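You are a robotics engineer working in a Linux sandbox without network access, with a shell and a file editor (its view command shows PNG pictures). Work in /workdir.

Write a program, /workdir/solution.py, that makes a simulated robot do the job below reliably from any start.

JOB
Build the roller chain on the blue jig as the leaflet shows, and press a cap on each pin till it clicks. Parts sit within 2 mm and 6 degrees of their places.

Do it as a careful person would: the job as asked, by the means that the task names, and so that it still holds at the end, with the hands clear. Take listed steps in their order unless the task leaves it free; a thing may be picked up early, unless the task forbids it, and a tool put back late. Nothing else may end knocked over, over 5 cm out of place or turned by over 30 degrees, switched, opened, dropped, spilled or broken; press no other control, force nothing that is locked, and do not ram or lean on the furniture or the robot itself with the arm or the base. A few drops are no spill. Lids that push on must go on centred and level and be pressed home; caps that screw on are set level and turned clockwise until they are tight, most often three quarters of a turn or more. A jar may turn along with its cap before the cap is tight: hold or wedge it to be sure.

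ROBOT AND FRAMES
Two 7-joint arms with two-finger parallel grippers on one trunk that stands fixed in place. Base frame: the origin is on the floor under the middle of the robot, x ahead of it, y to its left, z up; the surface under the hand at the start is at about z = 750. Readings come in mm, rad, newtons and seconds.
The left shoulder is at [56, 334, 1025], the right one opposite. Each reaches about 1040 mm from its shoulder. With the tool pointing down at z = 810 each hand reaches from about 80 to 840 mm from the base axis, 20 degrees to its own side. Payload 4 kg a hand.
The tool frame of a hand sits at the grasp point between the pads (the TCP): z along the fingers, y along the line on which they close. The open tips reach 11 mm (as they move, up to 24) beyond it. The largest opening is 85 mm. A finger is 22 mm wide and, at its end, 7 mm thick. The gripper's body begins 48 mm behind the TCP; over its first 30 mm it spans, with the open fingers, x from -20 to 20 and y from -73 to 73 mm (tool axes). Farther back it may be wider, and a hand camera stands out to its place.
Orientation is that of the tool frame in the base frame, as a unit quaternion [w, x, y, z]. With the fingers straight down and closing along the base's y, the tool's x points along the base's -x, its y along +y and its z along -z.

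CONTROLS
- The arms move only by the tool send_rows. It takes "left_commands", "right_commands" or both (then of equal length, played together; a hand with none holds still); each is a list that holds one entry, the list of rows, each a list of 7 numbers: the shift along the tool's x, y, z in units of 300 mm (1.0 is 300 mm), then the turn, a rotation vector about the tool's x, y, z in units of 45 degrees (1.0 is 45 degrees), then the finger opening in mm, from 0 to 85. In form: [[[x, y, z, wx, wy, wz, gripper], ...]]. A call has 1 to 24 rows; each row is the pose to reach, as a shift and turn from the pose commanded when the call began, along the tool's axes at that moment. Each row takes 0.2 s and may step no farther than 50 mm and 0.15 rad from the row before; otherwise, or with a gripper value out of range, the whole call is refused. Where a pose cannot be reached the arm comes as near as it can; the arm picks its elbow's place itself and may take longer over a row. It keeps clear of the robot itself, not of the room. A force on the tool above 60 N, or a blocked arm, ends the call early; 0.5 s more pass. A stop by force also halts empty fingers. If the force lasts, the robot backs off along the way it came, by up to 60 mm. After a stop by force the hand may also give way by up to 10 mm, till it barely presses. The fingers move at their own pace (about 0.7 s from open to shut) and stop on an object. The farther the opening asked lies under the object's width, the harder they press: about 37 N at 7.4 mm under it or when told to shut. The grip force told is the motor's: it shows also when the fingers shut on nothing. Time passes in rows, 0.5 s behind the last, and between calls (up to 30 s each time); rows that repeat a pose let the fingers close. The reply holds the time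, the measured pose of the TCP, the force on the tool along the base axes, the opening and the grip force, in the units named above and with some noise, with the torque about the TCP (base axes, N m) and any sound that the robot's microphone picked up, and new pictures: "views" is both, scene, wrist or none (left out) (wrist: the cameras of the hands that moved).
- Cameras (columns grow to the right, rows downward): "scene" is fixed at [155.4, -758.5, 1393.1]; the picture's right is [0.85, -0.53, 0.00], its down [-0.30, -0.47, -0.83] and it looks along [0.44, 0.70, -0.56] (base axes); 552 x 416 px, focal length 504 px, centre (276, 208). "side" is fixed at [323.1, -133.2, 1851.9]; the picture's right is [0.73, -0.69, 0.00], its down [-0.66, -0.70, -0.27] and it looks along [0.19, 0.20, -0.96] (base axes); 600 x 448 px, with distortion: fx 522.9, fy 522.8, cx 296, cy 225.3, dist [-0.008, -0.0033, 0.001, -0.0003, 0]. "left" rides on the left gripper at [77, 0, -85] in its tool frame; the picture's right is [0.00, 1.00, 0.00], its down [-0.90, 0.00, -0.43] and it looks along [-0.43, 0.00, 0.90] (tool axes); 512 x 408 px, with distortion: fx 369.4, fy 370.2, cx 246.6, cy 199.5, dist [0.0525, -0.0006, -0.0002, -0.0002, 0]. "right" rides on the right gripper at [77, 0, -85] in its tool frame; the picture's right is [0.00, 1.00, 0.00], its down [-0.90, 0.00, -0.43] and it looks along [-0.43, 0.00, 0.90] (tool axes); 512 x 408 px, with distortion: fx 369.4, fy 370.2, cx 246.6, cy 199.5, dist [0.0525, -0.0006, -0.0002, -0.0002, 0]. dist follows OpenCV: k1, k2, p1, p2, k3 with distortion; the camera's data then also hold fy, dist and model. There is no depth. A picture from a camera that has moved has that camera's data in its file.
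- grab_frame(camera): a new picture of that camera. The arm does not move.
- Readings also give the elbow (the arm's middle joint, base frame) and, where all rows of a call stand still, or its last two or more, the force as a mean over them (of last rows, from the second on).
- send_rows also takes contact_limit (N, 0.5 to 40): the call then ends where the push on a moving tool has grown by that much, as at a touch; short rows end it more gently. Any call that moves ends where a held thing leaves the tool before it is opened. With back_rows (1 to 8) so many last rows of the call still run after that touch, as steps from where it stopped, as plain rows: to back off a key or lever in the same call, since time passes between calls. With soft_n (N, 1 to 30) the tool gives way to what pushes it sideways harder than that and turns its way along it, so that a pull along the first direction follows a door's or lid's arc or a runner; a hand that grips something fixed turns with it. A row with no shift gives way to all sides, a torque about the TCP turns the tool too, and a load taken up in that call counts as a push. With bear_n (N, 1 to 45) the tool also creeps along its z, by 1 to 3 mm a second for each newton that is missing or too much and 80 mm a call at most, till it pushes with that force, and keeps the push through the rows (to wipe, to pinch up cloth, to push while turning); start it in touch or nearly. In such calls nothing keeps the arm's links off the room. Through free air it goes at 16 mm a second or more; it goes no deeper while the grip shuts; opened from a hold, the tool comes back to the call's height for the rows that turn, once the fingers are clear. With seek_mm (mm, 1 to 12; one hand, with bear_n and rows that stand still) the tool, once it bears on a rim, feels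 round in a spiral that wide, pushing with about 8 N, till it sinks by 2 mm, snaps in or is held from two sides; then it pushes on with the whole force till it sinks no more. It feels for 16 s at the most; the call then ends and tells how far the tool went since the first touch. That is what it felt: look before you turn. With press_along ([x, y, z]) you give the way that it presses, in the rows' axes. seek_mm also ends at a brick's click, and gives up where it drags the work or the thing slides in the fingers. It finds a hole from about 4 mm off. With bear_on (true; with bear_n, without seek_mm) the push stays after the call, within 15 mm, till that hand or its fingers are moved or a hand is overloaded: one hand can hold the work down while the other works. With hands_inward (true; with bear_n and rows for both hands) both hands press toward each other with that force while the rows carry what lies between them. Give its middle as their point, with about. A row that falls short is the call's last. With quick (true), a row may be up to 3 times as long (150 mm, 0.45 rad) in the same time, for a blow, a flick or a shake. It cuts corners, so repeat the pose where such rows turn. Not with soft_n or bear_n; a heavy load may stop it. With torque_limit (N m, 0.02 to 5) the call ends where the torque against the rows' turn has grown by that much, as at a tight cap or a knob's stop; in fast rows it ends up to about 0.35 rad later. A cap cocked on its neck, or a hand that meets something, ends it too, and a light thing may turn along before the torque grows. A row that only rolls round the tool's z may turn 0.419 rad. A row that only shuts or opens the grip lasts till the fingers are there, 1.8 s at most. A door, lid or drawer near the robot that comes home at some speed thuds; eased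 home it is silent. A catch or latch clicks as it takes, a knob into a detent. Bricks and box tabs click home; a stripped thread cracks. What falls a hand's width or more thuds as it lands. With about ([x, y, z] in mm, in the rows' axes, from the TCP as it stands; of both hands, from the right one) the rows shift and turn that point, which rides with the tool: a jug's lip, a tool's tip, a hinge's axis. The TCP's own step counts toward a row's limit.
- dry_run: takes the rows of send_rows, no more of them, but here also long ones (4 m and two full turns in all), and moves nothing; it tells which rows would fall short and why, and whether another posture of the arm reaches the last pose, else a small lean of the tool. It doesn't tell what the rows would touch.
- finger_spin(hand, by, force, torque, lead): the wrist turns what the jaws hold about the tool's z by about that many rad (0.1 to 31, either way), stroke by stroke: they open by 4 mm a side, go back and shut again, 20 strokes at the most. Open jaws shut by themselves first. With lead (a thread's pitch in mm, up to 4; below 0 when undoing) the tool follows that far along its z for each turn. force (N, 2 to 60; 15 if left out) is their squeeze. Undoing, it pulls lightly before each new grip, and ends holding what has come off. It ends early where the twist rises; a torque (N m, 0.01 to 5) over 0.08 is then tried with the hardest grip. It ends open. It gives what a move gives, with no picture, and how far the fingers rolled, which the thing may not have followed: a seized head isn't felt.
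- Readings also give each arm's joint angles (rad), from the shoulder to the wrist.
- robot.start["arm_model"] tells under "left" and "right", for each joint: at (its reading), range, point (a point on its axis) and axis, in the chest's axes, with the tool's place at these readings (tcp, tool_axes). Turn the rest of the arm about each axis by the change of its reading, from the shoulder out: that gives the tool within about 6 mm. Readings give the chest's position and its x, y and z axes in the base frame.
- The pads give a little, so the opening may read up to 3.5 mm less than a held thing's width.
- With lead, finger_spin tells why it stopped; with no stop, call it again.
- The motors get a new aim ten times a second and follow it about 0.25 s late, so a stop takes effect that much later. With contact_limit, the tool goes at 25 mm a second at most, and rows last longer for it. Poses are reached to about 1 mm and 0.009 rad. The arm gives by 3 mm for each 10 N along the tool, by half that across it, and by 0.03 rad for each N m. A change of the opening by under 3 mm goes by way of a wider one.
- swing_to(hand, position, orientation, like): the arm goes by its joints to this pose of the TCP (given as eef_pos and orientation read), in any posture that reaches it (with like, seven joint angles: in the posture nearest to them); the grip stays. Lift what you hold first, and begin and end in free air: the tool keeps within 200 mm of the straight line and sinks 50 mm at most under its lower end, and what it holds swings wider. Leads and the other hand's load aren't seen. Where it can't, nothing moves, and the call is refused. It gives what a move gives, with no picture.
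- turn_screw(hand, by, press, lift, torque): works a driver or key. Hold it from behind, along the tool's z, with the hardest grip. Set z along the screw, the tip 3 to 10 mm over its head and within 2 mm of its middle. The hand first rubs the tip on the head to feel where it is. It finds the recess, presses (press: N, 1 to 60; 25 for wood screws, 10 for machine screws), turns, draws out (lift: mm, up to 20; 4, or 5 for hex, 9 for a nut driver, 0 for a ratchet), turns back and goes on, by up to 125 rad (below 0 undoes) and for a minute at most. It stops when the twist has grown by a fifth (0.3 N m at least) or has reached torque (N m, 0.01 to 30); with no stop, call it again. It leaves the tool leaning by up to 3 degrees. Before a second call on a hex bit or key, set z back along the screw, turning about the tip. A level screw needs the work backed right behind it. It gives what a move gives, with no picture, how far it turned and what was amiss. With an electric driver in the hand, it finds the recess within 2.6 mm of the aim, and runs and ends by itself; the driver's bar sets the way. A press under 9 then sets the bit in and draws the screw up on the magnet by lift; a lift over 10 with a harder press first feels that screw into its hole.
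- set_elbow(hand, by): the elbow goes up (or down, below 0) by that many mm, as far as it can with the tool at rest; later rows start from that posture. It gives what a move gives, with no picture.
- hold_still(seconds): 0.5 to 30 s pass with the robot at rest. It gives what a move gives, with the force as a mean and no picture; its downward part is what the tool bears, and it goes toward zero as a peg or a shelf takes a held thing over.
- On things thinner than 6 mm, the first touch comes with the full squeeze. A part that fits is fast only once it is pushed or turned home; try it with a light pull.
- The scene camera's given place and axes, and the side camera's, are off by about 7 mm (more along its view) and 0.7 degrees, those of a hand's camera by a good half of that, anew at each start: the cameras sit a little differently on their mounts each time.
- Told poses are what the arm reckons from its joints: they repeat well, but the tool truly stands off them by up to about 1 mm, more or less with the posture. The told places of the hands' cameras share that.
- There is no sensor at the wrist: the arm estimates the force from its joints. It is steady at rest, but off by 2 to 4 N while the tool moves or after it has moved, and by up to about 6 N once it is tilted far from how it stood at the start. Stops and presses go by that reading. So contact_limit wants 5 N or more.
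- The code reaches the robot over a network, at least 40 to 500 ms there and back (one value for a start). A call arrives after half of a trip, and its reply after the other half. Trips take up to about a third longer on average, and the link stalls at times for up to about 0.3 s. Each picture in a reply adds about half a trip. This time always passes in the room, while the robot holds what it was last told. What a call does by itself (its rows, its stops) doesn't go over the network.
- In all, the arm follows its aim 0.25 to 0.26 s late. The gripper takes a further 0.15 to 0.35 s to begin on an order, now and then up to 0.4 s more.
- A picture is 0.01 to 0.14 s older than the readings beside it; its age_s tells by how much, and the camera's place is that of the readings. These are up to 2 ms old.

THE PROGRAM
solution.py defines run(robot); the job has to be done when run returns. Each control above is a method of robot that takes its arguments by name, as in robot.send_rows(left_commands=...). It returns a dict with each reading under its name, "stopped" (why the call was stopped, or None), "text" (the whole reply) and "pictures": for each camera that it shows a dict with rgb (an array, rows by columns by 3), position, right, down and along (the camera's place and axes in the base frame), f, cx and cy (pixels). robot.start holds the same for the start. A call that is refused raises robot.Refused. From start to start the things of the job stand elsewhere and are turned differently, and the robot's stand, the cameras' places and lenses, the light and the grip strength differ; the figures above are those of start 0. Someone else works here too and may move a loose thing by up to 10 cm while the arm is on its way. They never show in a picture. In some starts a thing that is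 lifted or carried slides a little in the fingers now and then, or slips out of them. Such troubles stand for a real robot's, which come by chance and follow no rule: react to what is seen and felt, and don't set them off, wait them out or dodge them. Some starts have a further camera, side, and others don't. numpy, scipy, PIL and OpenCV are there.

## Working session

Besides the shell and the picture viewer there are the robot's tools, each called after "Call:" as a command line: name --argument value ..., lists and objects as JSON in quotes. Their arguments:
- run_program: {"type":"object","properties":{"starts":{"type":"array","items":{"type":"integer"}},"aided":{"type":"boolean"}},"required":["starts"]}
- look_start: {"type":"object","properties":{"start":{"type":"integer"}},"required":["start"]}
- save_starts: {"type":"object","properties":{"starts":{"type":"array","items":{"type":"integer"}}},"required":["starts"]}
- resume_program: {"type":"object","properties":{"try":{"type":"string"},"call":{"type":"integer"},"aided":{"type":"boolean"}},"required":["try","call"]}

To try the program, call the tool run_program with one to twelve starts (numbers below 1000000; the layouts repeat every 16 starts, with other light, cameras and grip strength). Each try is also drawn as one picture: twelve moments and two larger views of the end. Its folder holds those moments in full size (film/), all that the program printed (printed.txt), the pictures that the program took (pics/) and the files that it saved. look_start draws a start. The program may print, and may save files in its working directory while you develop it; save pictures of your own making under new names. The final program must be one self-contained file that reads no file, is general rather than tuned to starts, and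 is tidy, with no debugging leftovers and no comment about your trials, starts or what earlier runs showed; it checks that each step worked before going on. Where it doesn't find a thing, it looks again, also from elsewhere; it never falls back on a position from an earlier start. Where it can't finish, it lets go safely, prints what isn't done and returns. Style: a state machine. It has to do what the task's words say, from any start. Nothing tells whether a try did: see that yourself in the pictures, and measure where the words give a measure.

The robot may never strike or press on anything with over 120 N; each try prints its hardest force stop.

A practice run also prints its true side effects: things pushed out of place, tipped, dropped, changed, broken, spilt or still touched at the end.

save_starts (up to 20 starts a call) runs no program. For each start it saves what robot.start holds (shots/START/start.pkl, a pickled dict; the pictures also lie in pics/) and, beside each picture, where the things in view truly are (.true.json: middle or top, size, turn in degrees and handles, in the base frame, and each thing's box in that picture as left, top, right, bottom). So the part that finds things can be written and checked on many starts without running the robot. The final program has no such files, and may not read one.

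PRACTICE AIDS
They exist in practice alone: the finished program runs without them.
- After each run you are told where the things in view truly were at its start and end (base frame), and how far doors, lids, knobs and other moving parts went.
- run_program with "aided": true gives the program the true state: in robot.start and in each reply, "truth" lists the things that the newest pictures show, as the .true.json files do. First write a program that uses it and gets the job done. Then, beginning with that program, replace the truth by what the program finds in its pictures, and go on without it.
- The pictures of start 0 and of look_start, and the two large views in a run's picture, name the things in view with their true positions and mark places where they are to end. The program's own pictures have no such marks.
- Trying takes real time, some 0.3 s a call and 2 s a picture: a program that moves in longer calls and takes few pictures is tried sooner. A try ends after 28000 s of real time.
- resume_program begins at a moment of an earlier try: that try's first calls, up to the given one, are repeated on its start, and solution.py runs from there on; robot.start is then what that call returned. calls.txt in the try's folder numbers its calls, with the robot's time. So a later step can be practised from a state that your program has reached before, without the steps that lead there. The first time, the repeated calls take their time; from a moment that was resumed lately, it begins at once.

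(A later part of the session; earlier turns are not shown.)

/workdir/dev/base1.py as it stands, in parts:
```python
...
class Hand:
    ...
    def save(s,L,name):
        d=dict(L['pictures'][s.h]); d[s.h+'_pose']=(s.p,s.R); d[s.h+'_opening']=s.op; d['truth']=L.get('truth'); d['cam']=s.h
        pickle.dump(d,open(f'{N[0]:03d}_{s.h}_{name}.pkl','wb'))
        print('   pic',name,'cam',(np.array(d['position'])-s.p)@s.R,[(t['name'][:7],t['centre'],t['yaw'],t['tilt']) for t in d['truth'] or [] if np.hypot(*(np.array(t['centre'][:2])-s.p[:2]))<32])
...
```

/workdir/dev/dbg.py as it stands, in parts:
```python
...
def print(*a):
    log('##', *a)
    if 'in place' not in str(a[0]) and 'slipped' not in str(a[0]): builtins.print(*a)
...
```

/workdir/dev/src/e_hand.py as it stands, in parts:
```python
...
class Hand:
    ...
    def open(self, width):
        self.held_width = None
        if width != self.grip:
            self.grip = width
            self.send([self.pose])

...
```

Call:
run_program --starts '[28,29,30,31,32,33]' --aided false

```text
start 28: the program ran to its end; ended at 548 s after 331 calls; force stops 0; side effects: none; picture: runs/023_start28/film.png
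truly, at the start (base frame, mm): chain pin middle [708.0, 215.0, 774.0], turned -4.0 degrees; outer plate middle [442.0, -326.0, 770.0], turned -24.0 degrees; chain pin middle [538.0, -2.0, 786.0], turned -3.0 degrees; outer plate middle [420.0, -375.0, 770.0], turned -24.0 degrees; chain pin middle [544.0, -50.0, 786.0], turned -132.0 degrees; outer plate middle [399.0, -425.0, 770.0], turned -24.0 degrees; chain pin middle [427.0, -73.0, 774.0], turned 85.0 degrees; outer plate middle [377.0, -474.0, 770.0], turned -24.0 degrees; roller link middle [586.0, 156.0, 765.0], turned -125.0 degrees; roller link middle [338.0, 10.0, 765.0], turned -164.0 degrees; roller link middle [634.0, -22.0, 765.0], turned 95.0 degrees; retaining cap middle [640.0, -135.0, 755.0], turned 31.0 degrees; retaining cap middle [428.0, 83.0, 755.0], turned 115.0 degrees; retaining cap middle [669.0, -373.0, 755.0], turned -139.0 degrees; retaining cap middle [622.0, -304.0, 755.0], turned -117.0 degrees; pin stand middle [500.0, 210.0, 763.0], turned -90.0 degrees
truly, at the end (base frame, mm): chain pin middle [540.0, -165.0, 786.0], turned -34.0 degrees; outer plate middle [540.0, -40.0, 803.0], turned 90.0 degrees; chain pin middle [540.0, -15.0, 786.0], turned -2.0 degrees; outer plate middle [541.0, -40.0, 768.0], turned 90.0 degrees; chain pin middle [540.0, -65.0, 786.0], turned -132.0 degrees; outer plate middle [540.0, -139.0, 768.0], turned 90.0 degrees; chain pin middle [540.0, -115.0, 786.0], turned 85.0 degrees; outer plate middle [540.0, -140.0, 803.0], turned 90.0 degrees; roller link middle [541.0, -190.0, 786.0], turned -90.0 degrees; roller link middle [540.0, -89.0, 786.0], turned -90.0 degrees; roller link middle [540.0, 11.0, 786.0], turned 90.0 degrees; retaining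 cap middle [540.0, -165.0, 811.0], turned 30.0 degrees; retaining cap middle [540.0, -15.0, 811.0], turned 114.0 degrees; retaining cap middle [540.0, -65.0, 811.0], turned -140.0 degrees; retaining cap middle [540.0, -115.0, 811.0], turned -111.0 degrees; plate rest middle [410.0, -400.0, 759.0], turned -114.0 degrees
pin 3 is in place
pin 4 is in place
pin 2 is in place
pin 1 is in place
lower plate 2 is in place
lower plate 1 is in place
roller link 3 is in place
roller link 2 is in place
roller link 1 is in place
upper plate 2 is in place
upper plate 1 is in place
cap 1 is in place
cap 4 is in place
cap 2 is in place
cap 3 is in place
The chain is built and all four caps have clicked.

start 29: the program ran to its end; ended at 526 s after 336 calls; force stops 0; side effects: none; picture: runs/023_start29/film.png
truly, at the start (base frame, mm): chain pin middle [623.0, 394.0, 774.0], turned 70.0 degrees; outer plate middle [537.0, -279.0, 770.0], turned 10.0 degrees; chain pin middle [479.0, 222.0, 774.0], turned 120.0 degrees; outer plate middle [547.0, -333.0, 770.0], turned 10.0 degrees; chain pin middle [608.0, -58.0, 786.0], turned -91.0 degrees; outer plate middle [556.0, -386.0, 770.0], turned 10.0 degrees; chain pin middle [545.0, 377.0, 774.0], turned 154.0 degrees; outer plate middle [565.0, -439.0, 770.0], turned 10.0 degrees; roller link middle [621.0, 242.0, 765.0], turned 59.0 degrees; roller link middle [701.0, 308.0, 765.0], turned -68.0 degrees; roller link middle [684.0, -184.0, 765.0], turned 45.0 degrees; retaining cap middle [765.0, -147.0, 755.0], turned -30.0 degrees; retaining cap middle [405.0, -337.0, 755.0], turned -131.0 degrees; retaining cap middle [779.0, -267.0, 755.0], turned -112.0 degrees; retaining cap middle [647.0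, -256.0, 755.0], turned 125.0 degrees; pin stand middle [550.0, 260.0, 763.0], turned -90.0 degrees
truly, at the end (base frame, mm): chain pin middle [590.0, -115.0, 786.0], turned 39.0 degrees; outer plate middle [590.0, 10.0, 768.0], turned 90.0 degrees; chain pin middle [590.0, 35.0, 786.0], turned 119.0 degrees; outer plate middle [590.0, -90.0, 768.0], turned 90.0 degrees; chain pin middle [590.0, -15.0, 786.0], turned -92.0 degrees; outer plate middle [590.0, 10.0, 803.0], turned 90.0 degrees; chain pin middle [590.0, -65.0, 786.0], turned 155.0 degrees; outer plate middle [590.0, -90.0, 803.0], turned 90.0 degrees; roller link middle [590.0, 60.0, 786.0], turned -90.0 degrees; roller link middle [590.0, -140.0, 786.0], turned -90.0 degrees; roller link middle [590.0, -40.0, 786.0], turned 90.0 degrees; retaining cap middle [590.0, -115.0, 811.0], turned -31.0 degrees; retaining cap middle [590.0, 35.0, 811.0], turned -130.0 degrees; retaining cap middle [590.0, -65.0, 811.0], turned -111.0 degrees; retaining cap middle [590.0, -15.0, 811.0], turned 109.0 degrees; plate rest middle [551.0, -359.0, 759.0], turned -80.0 degrees
pin 3 is in place
pin 4 is in place
pin 2 is in place
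pin 1 is in place
lower plate 2 is in place
lower plate 1 is in place
roller link 2 is in place
roller link 3 is in place
roller link 1 is in place
upper plate 2 is in place
upper plate 1 is in place
cap 1 is in place
cap 2 is in place
cap 3 is in place
cap 4 is in place
The chain is built and all four caps have clicked.

start 30: the program ran to its end; ended at 620 s after 332 calls; force stops 0; side effects: none; picture: runs/023_start30/film.png
truly, at the start (base frame, mm): chain pin middle [451.0, 74.0, 774.0], turned -102.0 degrees; outer plate middle [395.0, -116.0, 770.0], turned -5.0 degrees; chain pin middle [402.0, 369.0, 774.0], turned 101.0 degrees; outer plate middle [389.0, -170.0, 770.0], turned -5.0 degrees; chain pin middle [718.0, 169.0, 774.0], turned 108.0 degrees; outer plate middle [384.0, -224.0, 770.0], turned -5.0 degrees; chain pin middle [490.0, -60.0, 774.0], turned 33.0 degrees; outer plate middle [379.0, -277.0, 770.0], turned -5.0 degrees; roller link middle [649.0, 425.0, 765.0], turned 10.0 degrees; roller link middle [711.0, 257.0, 765.0], turned 98.0 degrees; roller link middle [643.0, 206.0, 765.0], turned -107.0 degrees; retaining cap middle [396.0, 173.0, 755.0], turned 84.0 degrees; retaining cap middle [434.0, -50.0, 755.0], turned 45.0 degrees; retaining cap middle [618.0, 59.0, 755.0], turned 156.0 degrees; retaining cap middle [643.0, -276.0, 755.0], turned 47.0 degrees; plate rest middle [387.0, -197.0, 759.0], turned -95.0 degrees
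truly, at the end (base frame, mm): chain pin middle [540.0, 35.0, 786.0], turned -101.0 degrees; outer plate middle [540.0, 60.0, 768.0], turned 90.0 degrees; chain pin middle [540.0, 85.0, 786.0], turned 101.0 degrees; outer plate middle [540.0, -40.0, 768.0], turned -90.0 degrees; chain pin middle [540.0, -15.0, 786.0], turned 109.0 degrees; outer plate middle [540.0, 60.0, 803.0], turned 90.0 degrees; chain pin middle [540.0, -65.0, 786.0], turned 33.0 degrees; outer plate middle [540.0, -40.0, 803.0], turned 90.0 degrees; roller link middle [540.0, -90.0, 786.0], turned -90.0 degrees; roller link middle [540.0, 110.0, 786.0], turned 90.0 degrees; roller link middle [540.0, 10.0, 786.0], turned 90.0 degrees; retaining cap middle [540.0, 85.0, 811.0], turned 84.0 degrees; retaining cap middle [540.0, -65.0, 811.0], turned 46.0 degrees; retaining cap middle [540.0, 35.0, 811.0], turned 156.0 degrees; retaining cap middle [540.0, -15.0, 811.0], turned 47.0 degrees; vee block middle [300.0, -650.0, 771.0], turned 0.0 degrees
pin 1 is in place
pin 3 is in place
pin 2 is in place
pin 4 is in place
lower plate 2 is in place
A plate slipped out of the fingers.
lower plate 1 is in place
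roller link 2 is in place
roller link 3 is in place
roller link 1 is in place
upper plate 2 is in place
upper plate 1 is in place
cap 3 is in place
cap 1 is in place
cap 4 is in place
cap 2 is in place
The chain is built and all four caps have clicked.

start 31: the program ran to its end; ended at 610 s after 320 calls; force stops 0; side effects: none; picture: runs/023_start31/film.png
truly, at the start (base frame, mm): chain pin middle [772.0, 251.0, 774.0], turned 39.0 degrees; outer plate middle [572.0, -234.0, 770.0], turned 3.0 degrees; chain pin middle [498.0, 184.0, 774.0], turned 46.0 degrees; outer plate middle [575.0, -288.0, 770.0], turned 3.0 degrees; chain pin middle [572.0, 39.0, 786.0], turned 30.0 degrees; outer plate middle [578.0, -342.0, 770.0], turned 3.0 degrees; chain pin middle [516.0, -19.0, 774.0], turned 133.0 degrees; outer plate middle [581.0, -396.0, 770.0], turned 3.0 degrees; roller link middle [626.0, 371.0, 765.0], turned -92.0 degrees; roller link middle [426.0, 185.0, 765.0], turned 59.0 degrees; roller link middle [663.0, 86.0, 765.0], turned -1.0 degrees; retaining cap middle [516.0, -148.0, 755.0], turned 52.0 degrees; retaining cap middle [711.0, -51.0, 755.0], turned 179.0 degrees; retaining cap middle [465.0, -346.0, 755.0], turned -17.0 degrees; retaining cap middle [412.0, -239.0, 755.0], turned -104.0 degrees; pin stand middle [550.0, 310.0, 763.0], turned -90.0 degrees
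truly, at the end (base frame, mm): chain pin middle [590.0, -65.0, 786.0], turned 39.0 degrees; outer plate middle [590.0, -40.0, 768.0], turned 90.0 degrees; chain pin middle [590.0, 85.0, 786.0], turned 46.0 degrees; outer plate middle [590.0, 60.0, 768.0], turned 90.0 degrees; chain pin middle [590.0, 35.0, 786.0], turned 30.0 degrees; outer plate middle [590.0, 60.0, 803.0], turned 90.0 degrees; chain pin middle [590.0, -15.0, 786.0], turned 134.0 degrees; outer plate middle [590.0, -40.0, 803.0], turned 90.0 degrees; roller link middle [590.0, 110.0, 786.0], turned 90.0 degrees; roller link middle [590.0, -90.0, 786.0], turned 90.0 degrees; roller link middle [590.0, 10.0, 786.0], turned -90.0 degrees; retaining cap middle [590.0, -65.0, 811.0], turned 52.0 degrees; retaining cap middle [590.0, -15.0, 811.0], turned -180.0 degrees; retaining cap middle [590.0, 85.0, 811.0], turned -17.0 degrees; retaining cap middle [590.0, 35.0, 811.0], turned -88.0 degrees; vee block middle [350.0, -650.0, 771.0], turned 0.0 degrees
pin 3 is in place
pin 2 is in place
pin 4 is in place
pin 1 is in place
lower plate 1 is in place
lower plate 2 is in place
roller link 2 is in place
roller link 1 is in place
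roller link 3 is in place
upper plate 1 is in place
upper plate 2 is in place
cap 2 is in place
cap 1 is in place
cap 3 is in place
cap 4 is in place
The chain is built and all four caps have clicked.

start 32: the program ran to its end; ended at 752 s after 379 calls; force stops 0; side effects: none; picture: runs/023_start32/film.png
truly, at the start (base frame, mm): chain pin middle [544.0, 379.0, 774.0], turned -107.0 degrees; outer plate middle [637.0, -195.0, 770.0], turned 10.0 degrees; chain pin middle [797.0, 142.0, 774.0], turned 79.0 degrees; outer plate middle [647.0, -248.0, 770.0], turned 10.0 degrees; chain pin middle [717.0, 266.0, 774.0], turned 118.0 degrees; outer plate middle [657.0, -301.0, 770.0], turned 10.0 degrees; chain pin middle [774.0, 9.0, 774.0], turned -17.0 degrees; outer plate middle [666.0, -354.0, 770.0], turned 10.0 degrees; roller link middle [425.0, 152.0, 765.0], turned 74.0 degrees; roller link middle [749.0, 76.0, 765.0], turned -99.0 degrees; roller link middle [736.0, -174.0, 765.0], turned 78.0 degrees; retaining cap middle [720.0, 218.0, 755.0], turned 159.0 degrees; retaining cap middle [724.0, 162.0, 755.0], turned -104.0 degrees; retaining cap middle [593.0, -445.0, 755.0], turned 119.0 degrees; retaining cap middle [529.0, -300.0, 755.0], turned -139.0 degrees; pin stand middle [600.0, 310.0, 763.0], turned -90.0 degrees
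truly, at the end (base frame, mm): chain pin middle [640.0, -65.0, 786.0], turned -145.0 degrees; outer plate middle [640.0, -40.0, 768.0], turned 90.0 degrees; chain pin middle [640.0, 85.0, 786.0], turned 79.0 degrees; outer plate middle [640.0, 60.0, 768.0], turned 90.0 degrees; chain pin middle [640.0, 35.0, 786.0], turned 118.0 degrees; outer plate middle [640.0, -40.0, 803.0], turned 90.0 degrees; chain pin middle [640.0, -15.0, 786.0], turned -18.0 degrees; outer plate middle [640.0, 60.0, 803.0], turned 90.0 degrees; roller link middle [640.0, 110.0, 786.0], turned 90.0 degrees; roller link middle [640.0, 10.0, 786.0], turned -90.0 degrees; roller link middle [640.0, -90.0, 786.0], turned 90.0 degrees; retaining cap middle [640.0, 35.0, 811.0], turned 156.0 degrees; retaining cap middle [640.0, 85.0, 811.0], turned -105.0 degrees; retaining cap middle [640.0, -15.0, 811.0], turned 135.0 degrees; retaining cap middle [640.0, -65.0, 811.0], turned -140.0 degrees; vee block middle [400.0, -650.0, 771.0], turned 0.0 degrees
pin 2 is in place
pin 4 is in place
pin 3 is in place
pin 1 is in place
lower plate 1 is in place
lower plate 2 is in place
A link slipped out of the fingers.
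roller link 1 is in place
A link slipped out of the fingers.
roller link 3 is in place
roller link 2 is in place
A plate slipped out of the fingers.
upper plate 1 is in place
upper plate 2 is in place
cap 4 is in place
cap 3 is in place
cap 1 is in place
cap 2 is in place
The chain is built and all four caps have clicked.

start 33: the program ran to its end; ended at 682 s after 387 calls; force stops 0; side effects: none; picture: runs/023_start33/film.png
truly, at the start (base frame, mm): chain pin middle [664.0, -72.0, 786.0], turned -141.0 degrees; outer plate middle [644.0, -309.0, 770.0], turned -6.0 degrees; chain pin middle [733.0, 326.0, 774.0], turned -42.0 degrees; outer plate middle [638.0, -363.0, 770.0], turned -6.0 degrees; chain pin middle [716.0, -124.0, 757.0], turned 100.0 degrees; outer plate middle [632.0, -416.0, 770.0], turned -6.0 degrees; chain pin middle [806.0, 243.0, 774.0], turned -179.0 degrees; outer plate middle [626.0, -470.0, 770.0], turned -6.0 degrees; roller link middle [498.0, -24.0, 765.0], turned 15.0 degrees; roller link middle [680.0, 161.0, 765.0], turned 103.0 degrees; roller link middle [839.0, 156.0, 765.0], turned -132.0 degrees; retaining cap middle [772.0, -281.0, 755.0], turned -68.0 degrees; retaining cap middle [719.0, -451.0, 755.0], turned -106.0 degrees; retaining cap middle [510.0, -526.0, 755.0], turned -107.0 degrees; retaining cap middle [492.0, -231.0, 755.0], turned 42.0 degrees; pin stand middle [600.0, 210.0, 763.0], turned -90.0 degrees
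truly, at the end (base frame, mm): chain pin middle [640.0, -15.0, 786.0], turned -140.0 degrees; outer plate middle [640.0, -140.0, 768.0], turned 90.0 degrees; chain pin middle [640.0, -115.0, 786.0], turned -73.0 degrees; outer plate middle [640.0, -40.0, 768.0], turned 90.0 degrees; chain pin middle [640.0, -165.0, 786.0], turned -108.0 degrees; outer plate middle [640.0, -40.0, 803.0], turned 90.0 degrees; chain pin middle [640.0, -65.0, 786.0], turned 166.0 degrees; outer plate middle [640.0, -140.0, 803.0], turned 90.0 degrees; roller link middle [640.0, -90.0, 786.0], turned 90.0 degrees; roller link middle [640.0, 10.0, 786.0], turned 90.0 degrees; roller link middle [640.0, -190.0, 786.0], turned 90.0 degrees; retaining cap middle [640.0, -15.0, 811.0], turned -66.0 degrees; retaining cap middle [640.0, -115.0, 811.0], turned -106.0 degrees; retaining cap middle [640.0, -65.0, 811.0], turned -90.0 degrees; retaining cap middle [640.0, -165.0, 811.0], turned 43.0 degrees; plate rest middle [635.0, -389.0, 759.0], turned -96.0 degrees
pin 4 is in place
pin 3 is in place
pin 2 is in place
A pin slipped out of the fingers.
pin 1 is in place
lower plate 1 is in place
lower plate 2 is in place
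roller link 2 is in place
roller link 3 is in place
roller link 1 is in place
upper plate 1 is in place
upper plate 2 is in place
cap 1 is in place
cap 4 is in place
cap 2 is in place
cap 3 is in place
The chain is built and all four caps have clicked.
```

```bash
cd /workdir/dev; cp ../solution.py good_023.py; cp -r src src_v5; ls ../runs/023_start32; cat ../runs/023_start32/printed.txt | tail -3
```

```text
calls.txt
film
film.png
pics
printed.txt
solution.py
cap 1 is in place
cap 2 is in place
The chain is built and all four caps have clicked.
```

View /workdir/runs/023_start32/film.png

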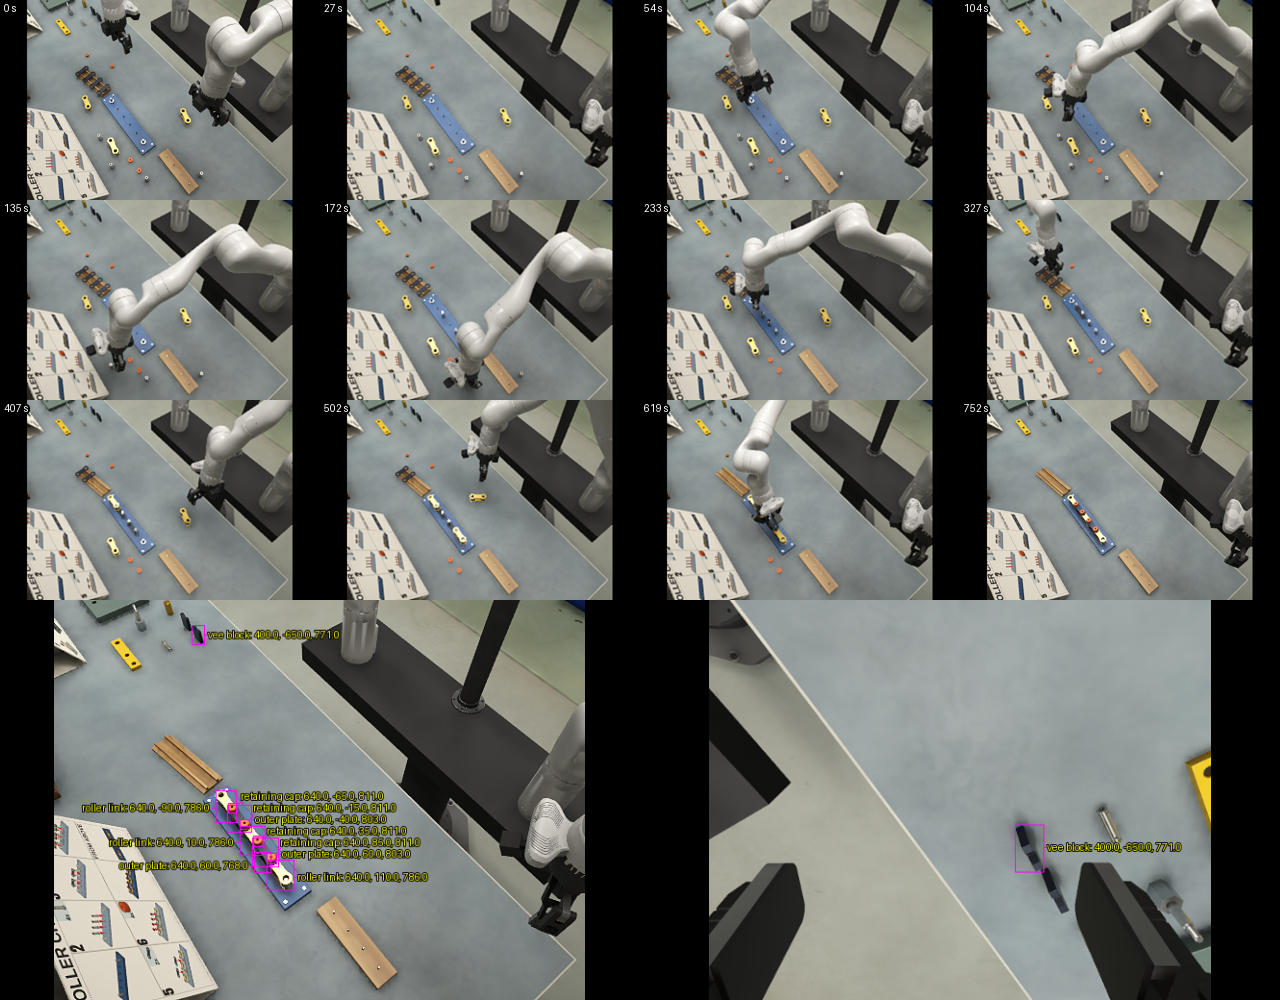

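Call:
run_program --starts '[34,35,36,37,38,39]' --aided false

```text
start 34: the program ran to its end; ended at 678 s after 341 calls; force stops 0; side effects: none; picture: runs/024_start34/film.png
truly, at the start (base frame, mm): chain pin middle [429.0, 170.0, 774.0], turned -145.0 degrees; outer plate middle [620.0, -270.0, 770.0], turned -25.0 degrees; chain pin middle [520.0, 208.0, 788.0], turned -43.0 degrees; outer plate middle [596.0, -319.0, 770.0], turned -25.0 degrees; chain pin middle [535.0, 354.0, 774.0], turned -43.0 degrees; outer plate middle [573.0, -368.0, 770.0], turned -25.0 degrees; chain pin middle [403.0, -108.0, 774.0], turned -137.0 degrees; outer plate middle [550.0, -417.0, 770.0], turned -25.0 degrees; roller link middle [574.0, 133.0, 765.0], turned 90.0 degrees; roller link middle [663.0, 211.0, 765.0], turned 136.0 degrees; roller link middle [417.0, -25.0, 765.0], turned 167.0 degrees; retaining cap middle [622.0, -499.0, 755.0], turned -155.0 degrees; retaining cap middle [612.0, -176.0, 755.0], turned 31.0 degrees; retaining cap middle [482.0, -433.0, 755.0], turned 129.0 degrees; retaining cap middle [468.0, -154.0, 755.0], turned 15.0 degrees; pin stand middle [502.0, 221.0, 763.0], turned -88.0 degrees
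truly, at the end (base frame, mm): chain pin middle [540.0, -115.0, 786.0], turned -145.0 degrees; outer plate middle [540.0, -40.0, 768.0], turned 90.0 degrees; chain pin middle [540.0, -15.0, 786.0], turned -42.0 degrees; outer plate middle [540.0, -140.0, 768.0], turned 90.0 degrees; chain pin middle [540.0, -165.0, 786.0], turned -71.0 degrees; outer plate middle [540.0, -40.0, 803.0], turned 90.0 degrees; chain pin middle [540.0, -65.0, 786.0], turned -136.0 degrees; outer plate middle [540.0, -140.0, 803.0], turned 90.0 degrees; roller link middle [540.0, -90.0, 786.0], turned 90.0 degrees; roller link middle [540.0, -190.0, 786.0], turned 90.0 degrees; roller link middle [540.0, 10.0, 786.0], turned 90.0 degrees; retaining cap middle [540.0, -15.0, 811.0], turned -141.0 degrees; retaining cap middle [540.0, -165.0, 811.0], turned 31.0 degrees; retaining cap middle [540.0, -115.0, 811.0], turned 133.0 degrees; retaining cap middle [540.0, -65.0, 811.0], turned 16.0 degrees; plate rest middle [585.0, -344.0, 759.0], turned -115.0 degrees
pin 3 is in place
pin 4 is in place
pin 2 is in place
A pin slipped out of the fingers.
pin 1 is in place
lower plate 2 is in place
lower plate 1 is in place
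roller link 3 is in place
roller link 2 is in place
roller link 1 is in place
upper plate 2 is in place
upper plate 1 is in place
cap 3 is in place
cap 1 is in place
cap 2 is in place
cap 4 is in place
The chain is built and all four caps have clicked.

start 35: the program ran to its end; ended at 572 s after 323 calls; force stops 0; side effects: none; picture: runs/024_start35/film.png
truly, at the start (base frame, mm): chain pin middle [623.0, 157.0, 774.0], turned -70.0 degrees; outer plate middle [629.0, -294.0, 770.0], turned 33.0 degrees; chain pin middle [493.0, 342.0, 774.0], turned 176.0 degrees; outer plate middle [658.0, -339.0, 770.0], turned 33.0 degrees; chain pin middle [652.0, -1.0, 774.0], turned -53.0 degrees; outer plate middle [687.0, -385.0, 770.0], turned 33.0 degrees; chain pin middle [540.0, 80.0, 774.0], turned 70.0 degrees; outer plate middle [716.0, -430.0, 770.0], turned 33.0 degrees; roller link middle [425.0, -23.0, 765.0], turned -67.0 degrees; roller link middle [666.0, -185.0, 765.0], turned 127.0 degrees; roller link middle [487.0, -120.0, 765.0], turned 76.0 degrees; retaining cap middle [751.0, 1.0, 755.0], turned 67.0 degrees; retaining cap middle [534.0, -481.0, 755.0], turned -117.0 degrees; retaining cap middle [563.0, -286.0, 755.0], turned 14.0 degrees; retaining cap middle [428.0, -310.0, 755.0], turned -108.0 degrees; pin stand middle [550.0, 210.0, 763.0], turned -90.0 degrees
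truly, at the end (base frame, mm): chain pin middle [590.0, -115.0, 786.0], turned -85.0 degrees; outer plate middle [590.0, -40.0, 768.0], turned 90.0 degrees; chain pin middle [590.0, -165.0, 786.0], turned 131.0 degrees; outer plate middle [590.0, -140.0, 768.0], turned 90.0 degrees; chain pin middle [590.0, -15.0, 786.0], turned -53.0 degrees; outer plate middle [590.0, -40.0, 803.0], turned 90.0 degrees; chain pin middle [590.0, -65.0, 786.0], turned 70.0 degrees; outer plate middle [590.0, -139.0, 803.0], turned 90.0 degrees; roller link middle [590.0, -189.0, 786.0], turned -90.0 degrees; roller link middle [590.0, -89.0, 786.0], turned -90.0 degrees; roller link middle [590.0, 10.0, 786.0], turned 90.0 degrees; retaining cap middle [590.0, -15.0, 811.0], turned 67.0 degrees; retaining cap middle [590.0, -65.0, 811.0], turned -120.0 degrees; retaining cap middle [590.0, -165.0, 811.0], turned 14.0 degrees; retaining cap middle [590.0, -115.0, 811.0], turned -109.0 degrees; vee block middle [350.0, -750.0, 771.0], turned 0.0 degrees
pin 4 is in place
pin 3 is in place
pin 2 is in place
pin 1 is in place
lower plate 2 is in place
lower plate 1 is in place
roller link 3 is in place
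roller link 2 is in place
roller link 1 is in place
upper plate 2 is in place
upper plate 1 is in place
cap 4 is in place
cap 1 is in place
cap 2 is in place
cap 3 is in place
The chain is built and all four caps have clicked.

start 36: the program ran to its end; ended at 467 s after 316 calls; force stops 0; side effects: none; picture: runs/024_start36/film.png
truly, at the start (base frame, mm): chain pin middle [691.0, 96.0, 774.0], turned -8.0 degrees; outer plate middle [513.0, -307.0, 770.0], turned -33.0 degrees; chain pin middle [683.0, 216.0, 774.0], turned -19.0 degrees; outer plate middle [483.0, -352.0, 770.0], turned -33.0 degrees; chain pin middle [419.0, -45.0, 774.0], turned -50.0 degrees; outer plate middle [453.0, -397.0, 770.0], turned -33.0 degrees; chain pin middle [560.0, 294.0, 774.0], turned -179.0 degrees; outer plate middle [423.0, -442.0, 770.0], turned -33.0 degrees; roller link middle [632.0, 322.0, 765.0], turned 40.0 degrees; roller link middle [605.0, 57.0, 765.0], turned -108.0 degrees; roller link middle [582.0, 214.0, 765.0], turned 107.0 degrees; retaining cap middle [701.0, -227.0, 755.0], turned 178.0 degrees; retaining cap middle [710.0, -118.0, 755.0], turned -86.0 degrees; retaining cap middle [629.0, -118.0, 755.0], turned 95.0 degrees; retaining cap middle [475.0, -18.0, 755.0], turned 93.0 degrees; pin stand middle [500.0, 260.0, 763.0], turned -90.0 degrees
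truly, at the end (base frame, mm): chain pin middle [540.0, 35.0, 786.0], turned -8.0 degrees; outer plate middle [540.0, 10.0, 768.0], turned 90.0 degrees; chain pin middle [540.0, -15.0, 786.0], turned -20.0 degrees; outer plate middle [540.0, -90.0, 768.0], turned 90.0 degrees; chain pin middle [540.0, -65.0, 786.0], turned -49.0 degrees; outer plate middle [540.0, 10.0, 803.0], turned 90.0 degrees; chain pin middle [540.0, -115.0, 786.0], turned 166.0 degrees; outer plate middle [540.0, -90.0, 803.0], turned 90.0 degrees; roller link middle [540.0, -140.0, 786.0], turned -90.0 degrees; roller link middle [540.0, -40.0, 786.0], turned -90.0 degrees; roller link middle [540.0, 60.0, 786.0], turned 90.0 degrees; retaining cap middle [540.0, -15.0, 811.0], turned 173.0 degrees; retaining cap middle [540.0, 35.0, 811.0], turned -88.0 degrees; retaining cap middle [540.0, -115.0, 811.0], turned 95.0 degrees; retaining cap middle [540.0, -65.0, 811.0], turned 93.0 degrees; plate rest middle [468.0, -374.0, 759.0], turned -123.0 degrees
pin 2 is in place
pin 4 is in place
pin 3 is in place
pin 1 is in place
lower plate 2 is in place
lower plate 1 is in place
roller link 2 is in place
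roller link 3 is in place
roller link 1 is in place
upper plate 2 is in place
upper plate 1 is in place
cap 2 is in place
cap 1 is in place
cap 4 is in place
cap 3 is in place
The chain is built and all four caps have clicked.

start 37: the program ran to its end; ended at 516 s after 330 calls; force stops 0; side effects: none; picture: runs/024_start37/film.png
truly, at the start (base frame, mm): chain pin middle [506.0, 245.0, 774.0], turned 156.0 degrees; outer plate middle [549.0, -257.0, 770.0], turned 9.0 degrees; chain pin middle [807.0, 235.0, 774.0], turned -17.0 degrees; outer plate middle [557.0, -311.0, 770.0], turned 9.0 degrees; chain pin middle [649.0, 104.0, 786.0], turned -164.0 degrees; outer plate middle [565.0, -364.0, 770.0], turned 9.0 degrees; chain pin middle [746.0, 170.0, 774.0], turned -1.0 degrees; outer plate middle [573.0, -418.0, 770.0], turned 9.0 degrees; roller link middle [713.0, 380.0, 765.0], turned 122.0 degrees; roller link middle [531.0, -21.0, 765.0], turned -56.0 degrees; roller link middle [771.0, -21.0, 765.0], turned 161.0 degrees; retaining cap middle [761.0, -121.0, 755.0], turned -120.0 degrees; retaining cap middle [805.0, 129.0, 755.0], turned -63.0 degrees; retaining cap middle [722.0, -308.0, 755.0], turned -34.0 degrees; retaining cap middle [733.0, -262.0, 755.0], turned 54.0 degrees; pin stand middle [600.0, 310.0, 763.0], turned -90.0 degrees
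truly, at the end (base frame, mm): chain pin middle [640.0, -65.0, 786.0], turned 140.0 degrees; outer plate middle [640.0, -40.0, 768.0], turned 90.0 degrees; chain pin middle [640.0, -15.0, 786.0], turned -32.0 degrees; outer plate middle [640.0, 60.0, 768.0], turned 90.0 degrees; chain pin middle [640.0, 85.0, 786.0], turned -149.0 degrees; outer plate middle [640.0, 60.0, 803.0], turned 90.0 degrees; chain pin middle [640.0, 35.0, 786.0], turned -1.0 degrees; outer plate middle [640.0, -40.0, 803.0], turned 90.0 degrees; roller link middle [640.0, 10.0, 786.0], turned 90.0 degrees; roller link middle [640.0, 110.0, 786.0], turned -90.0 degrees; roller link middle [640.0, -90.0, 786.0], turned 90.0 degrees; retaining cap middle [640.0, 85.0, 811.0], turned -64.0 degrees; retaining cap middle [640.0, 35.0, 812.0], turned -1.0 degrees; retaining cap middle [640.0, -15.0, 811.0], turned 53.0 degrees; vee block middle [400.0, -650.0, 771.0], turned 0.0 degrees; plate rest middle [561.0, -338.0, 759.0], turned -81.0 degrees
pin 4 is in place
pin 3 is in place
pin 2 is in place
pin 1 is in place
lower plate 1 is in place
lower plate 2 is in place
roller link 3 is in place
roller link 2 is in place
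roller link 1 is in place
upper plate 1 is in place
upper plate 2 is in place
cap 1 is in place
cap 4 is in place
cap 2 is in place
cap 3 is in place
The chain is built and all four caps have clicked.

start 38: the program ran to its end; ended at 531 s after 333 calls; force stops 0; side effects: none; picture: runs/024_start38/film.png
truly, at the start (base frame, mm): chain pin middle [606.0, 142.0, 774.0], turned -127.0 degrees; outer plate middle [494.0, -190.0, 770.0], turned -33.0 degrees; chain pin middle [632.0, 212.0, 774.0], turned 76.0 degrees; outer plate middle [465.0, -236.0, 770.0], turned -33.0 degrees; chain pin middle [594.0, 236.0, 774.0], turned 99.0 degrees; outer plate middle [435.0, -281.0, 770.0], turned -33.0 degrees; chain pin middle [680.0, -53.0, 774.0], turned -67.0 degrees; outer plate middle [406.0, -327.0, 770.0], turned -33.0 degrees; roller link middle [560.0, 449.0, 765.0], turned 17.0 degrees; roller link middle [652.0, 344.0, 765.0], turned -92.0 degrees; roller link middle [450.0, -2.0, 765.0], turned -107.0 degrees; retaining cap middle [512.0, 24.0, 755.0], turned -3.0 degrees; retaining cap middle [727.0, -144.0, 755.0], turned 2.0 degrees; retaining cap middle [612.0, -411.0, 755.0], turned -110.0 degrees; retaining cap middle [674.0, -134.0, 755.0], turned -25.0 degrees; pin stand middle [550.0, 260.0, 763.0], turned -90.0 degrees
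truly, at the end (base frame, mm): chain pin middle [590.0, 35.0, 786.0], turned -127.0 degrees; outer plate middle [590.0, 10.0, 768.0], turned 90.0 degrees; chain pin middle [590.0, -65.0, 786.0], turned 76.0 degrees; outer plate middle [590.0, -90.0, 768.0], turned 90.0 degrees; chain pin middle [590.0, -115.0, 786.0], turned 85.0 degrees; outer plate middle [590.0, 10.0, 803.0], turned 90.0 degrees; chain pin middle [590.0, -15.0, 786.0], turned -67.0 degrees; outer plate middle [590.0, -90.0, 803.0], turned 90.0 degrees; roller link middle [590.0, -140.0, 786.0], turned -90.0 degrees; roller link middle [590.0, 60.0, 786.0], turned -90.0 degrees; roller link middle [590.0, -40.0, 786.0], turned -90.0 degrees; retaining cap middle [590.0, 35.0, 811.0], turned -2.0 degrees; retaining cap middle [590.0, -115.0, 811.0], turned 1.0 degrees; retaining cap middle [590.0, -15.0, 811.0], turned -97.0 degrees; retaining cap middle [590.0, -65.0, 811.0], turned -12.0 degrees; plate rest middle [450.0, -259.0, 759.0], turned -123.0 degrees
pin 3 is in place
pin 4 is in place
pin 2 is in place
pin 1 is in place
lower plate 2 is in place
lower plate 1 is in place
roller link 2 is in place
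roller link 3 is in place
roller link 1 is in place
upper plate 2 is in place
upper plate 1 is in place
cap 4 is in place
cap 1 is in place
cap 2 is in place
cap 3 is in place
The chain is built and all four caps have clicked.

start 39: the program ran to its end; ended at 569 s after 320 calls; force stops 0; side effects: none; picture: runs/024_start39/film.png
truly, at the start (base frame, mm): chain pin middle [547.0, 236.0, 774.0], turned -116.0 degrees; outer plate middle [538.0, -218.0, 770.0], turned 21.0 degrees; chain pin middle [707.0, 146.0, 774.0], turned -72.0 degrees; outer plate middle [557.0, -269.0, 770.0], turned 21.0 degrees; chain pin middle [586.0, 76.0, 774.0], turned -39.0 degrees; outer plate middle [576.0, -319.0, 770.0], turned 21.0 degrees; chain pin middle [509.0, 90.0, 774.0], turned -157.0 degrees; outer plate middle [596.0, -369.0, 770.0], turned 21.0 degrees; roller link middle [763.0, 415.0, 765.0], turned -8.0 degrees; roller link middle [684.0, 350.0, 765.0], turned 100.0 degrees; roller link middle [736.0, 248.0, 765.0], turned 123.0 degrees; retaining cap middle [739.0, -93.0, 755.0], turned -131.0 degrees; retaining cap middle [537.0, 29.0, 755.0], turned -74.0 degrees; retaining cap middle [582.0, -91.0, 755.0], turned 138.0 degrees; retaining cap middle [740.0, -6.0, 755.0], turned -75.0 degrees; pin stand middle [600.0, 260.0, 763.0], turned -90.0 degrees
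truly, at the end (base frame, mm): chain pin middle [640.0, -65.0, 786.0], turned -132.0 degrees; outer plate middle [640.0, -89.0, 768.0], turned 90.0 degrees; chain pin middle [640.0, 35.0, 786.0], turned -72.0 degrees; outer plate middle [640.0, 10.0, 768.0], turned 90.0 degrees; chain pin middle [640.0, -15.0, 786.0], turned -39.0 degrees; outer plate middle [640.0, -90.0, 803.0], turned 90.0 degrees; chain pin middle [640.0, -115.0, 786.0], turned -157.0 degrees; outer plate middle [640.0, 10.0, 803.0], turned 90.0 degrees; roller link middle [640.0, -139.0, 786.0], turned -90.0 degrees; roller link middle [640.0, -40.0, 786.0], turned 90.0 degrees; roller link middle [640.0, 60.0, 786.0], turned 90.0 degrees; retaining cap middle [640.0, -65.0, 811.0], turned -132.0 degrees; retaining cap middle [640.0, 35.0, 811.0], turned -74.0 degrees; retaining cap middle [640.0, -115.0, 811.0], turned 135.0 degrees; retaining cap middle [640.0, -15.0, 811.0], turned -76.0 degrees; vee block middle [400.0, -700.0, 771.0], turned 0.0 degrees
pin 4 is in place
pin 3 is in place
pin 1 is in place
pin 2 is in place
lower plate 1 is in place
lower plate 2 is in place
roller link 3 is in place
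roller link 2 is in place
roller link 1 is in place
upper plate 1 is in place
upper plate 2 is in place
cap 1 is in place
cap 3 is in place
cap 2 is in place
cap 4 is in place
The chain is built and all four caps have clicked.
```

View /workdir/runs/024_start37/film.png

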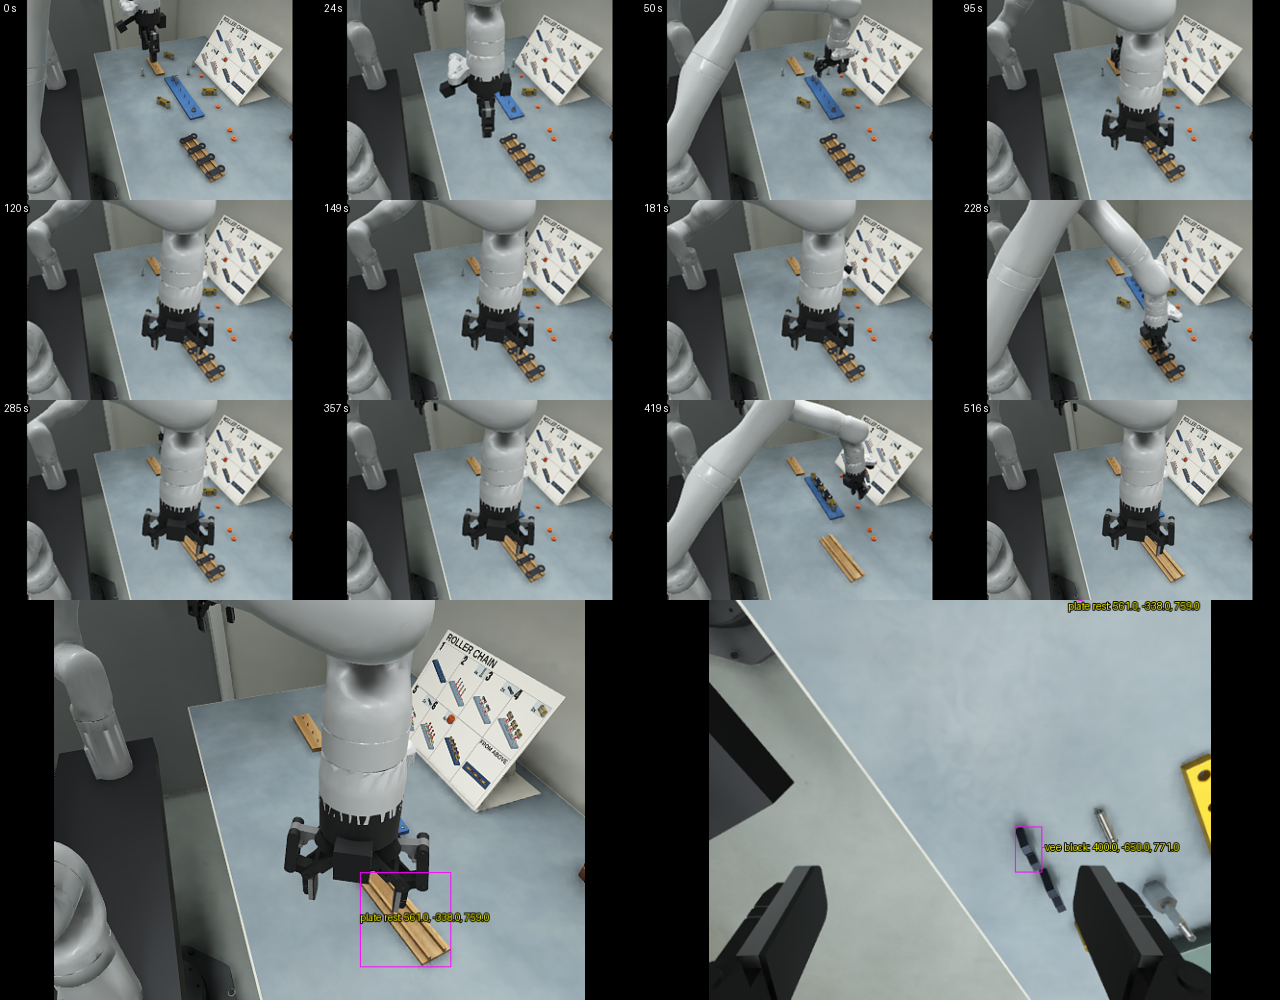

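```bash
cd /workdir/runs/024_start37; ls film; ls pics | tail -24; tail -62 calls.txt | cut -c1-140
```

```text
00_0s.png
01_24s.png
02_50s.png
03_95s.png
04_120s.png
05_149s.png
06_181s.png
07_228s.png
08_285s.png
09_357s.png
10_419s.png
11_516s.png
323_left.json
323_left.png
329_left.json
329_left.png
333_right.json
333_right.png
335_right.json
335_right.png
341_right.json
341_right.png
343_right.json
343_right.png
349_right.json
349_right.png
351_right.json
351_right.png
354_right.json
354_right.png
360_right.json
360_right.png
362_right.json
362_right.png
368_right.json
368_right.png
269 430.7 s send_rows
270 431.9 s send_rows
271 433.6 s send_rows
272 433.7 s grab_frame
273 437.8 s send_rows
274 440.9 s send_rows
275 441.0 s grab_frame
276 442.9 s send_rows
277 443.0 s grab_frame
278 444.9 s send_rows
279 446.1 s send_rows
280 447.4 s send_rows
281 448.8 s send_rows
282 451.4 s send_rows
283 451.6 s grab_frame
284 452.8 s send_rows
285 452.9 s grab_frame
286 453.9 s send_rows
287 455.4 s send_rows
288 456.6 s send_rows
289 457.9 s send_rows
290 459.7 s send_rows
291 459.8 s grab_frame
292 463.7 s send_rows
293 466.4 s send_rows
294 466.5 s grab_frame
295 467.6 s send_rows
296 467.8 s grab_frame
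297 471.4 s send_rows
298 472.8 s send_rows
299 474.2 s send_rows
300 475.4 s send_rows
301 478.7 s send_rows
302 478.9 s grab_frame
303 480.1 s send_rows
304 480.2 s grab_frame
305 481.2 s send_rows
306 482.7 s send_rows
307 484.0 s send_rows
308 485.2 s send_rows
309 487.0 s send_rows
310 487.1 s grab_frame
311 490.1 s send_rows
312 490.2 s grab_frame
313 491.4 s send_rows
314 491.5 s grab_frame
315 494.4 s send_rows
316 495.6 s send_rows
317 497.0 s send_rows
318 498.2 s send_rows
319 502.1 s send_rows
320 502.3 s grab_frame
321 503.6 s send_rows
322 503.7 s grab_frame
323 504.9 s send_rows
324 506.4 s send_rows
325 507.6 s send_rows
326 508.9 s send_rows
327 510.4 s send_rows
328 510.5 s grab_frame
329 512.3 s send_rows
330 516.1 s send_rows
```

```bash
cd /workdir/runs/024_start37; python3 - <<'EOF'
from PIL import Image
import glob
fs=sorted(glob.glob('pics/*.png')); print(fs[-16:])
sel=[fs[-16],fs[-11],fs[-6],fs[-3],fs[-2],fs[-1]]; print(sel)
W=Image.new('RGB',(512*3,408*2))
for k,f in enumerate(sel): W.paste(Image.open(f),(k%3*512,k//3*408))
W.save('/workdir/pics/a.png')
EOF
cat pics/368_right.json | cut -c1-400
```

```text
['pics/309_right.png', 'pics/312_left.png', 'pics/315_left.png', 'pics/321_left.png', 'pics/323_left.png', 'pics/329_left.png', 'pics/333_right.png', 'pics/335_right.png', 'pics/341_right.png', 'pics/343_right.png', 'pics/349_right.png', 'pics/351_right.png', 'pics/354_right.png', 'pics/360_right.png', 'pics/362_right.png', 'pics/368_right.png']
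['pics/309_right.png', 'pics/329_left.png', 'pics/349_right.png', 'pics/360_right.png', 'pics/362_right.png', 'pics/368_right.png']
{"position": [695.2, 66.8, 971.2], "right": [0.4972, -0.8677, -0.0021], "down": [-0.8257, -0.4739, 0.3063], "along": [-0.2668, -0.1505, -0.9519], "f": 369.4, "cx": 246.6, "cy": 199.5, "fy": 370.2, "dist": [0.0525, -0.0006, -0.0002, -0.0002, 0], "model": "radial", "age_s": 0.043}
```

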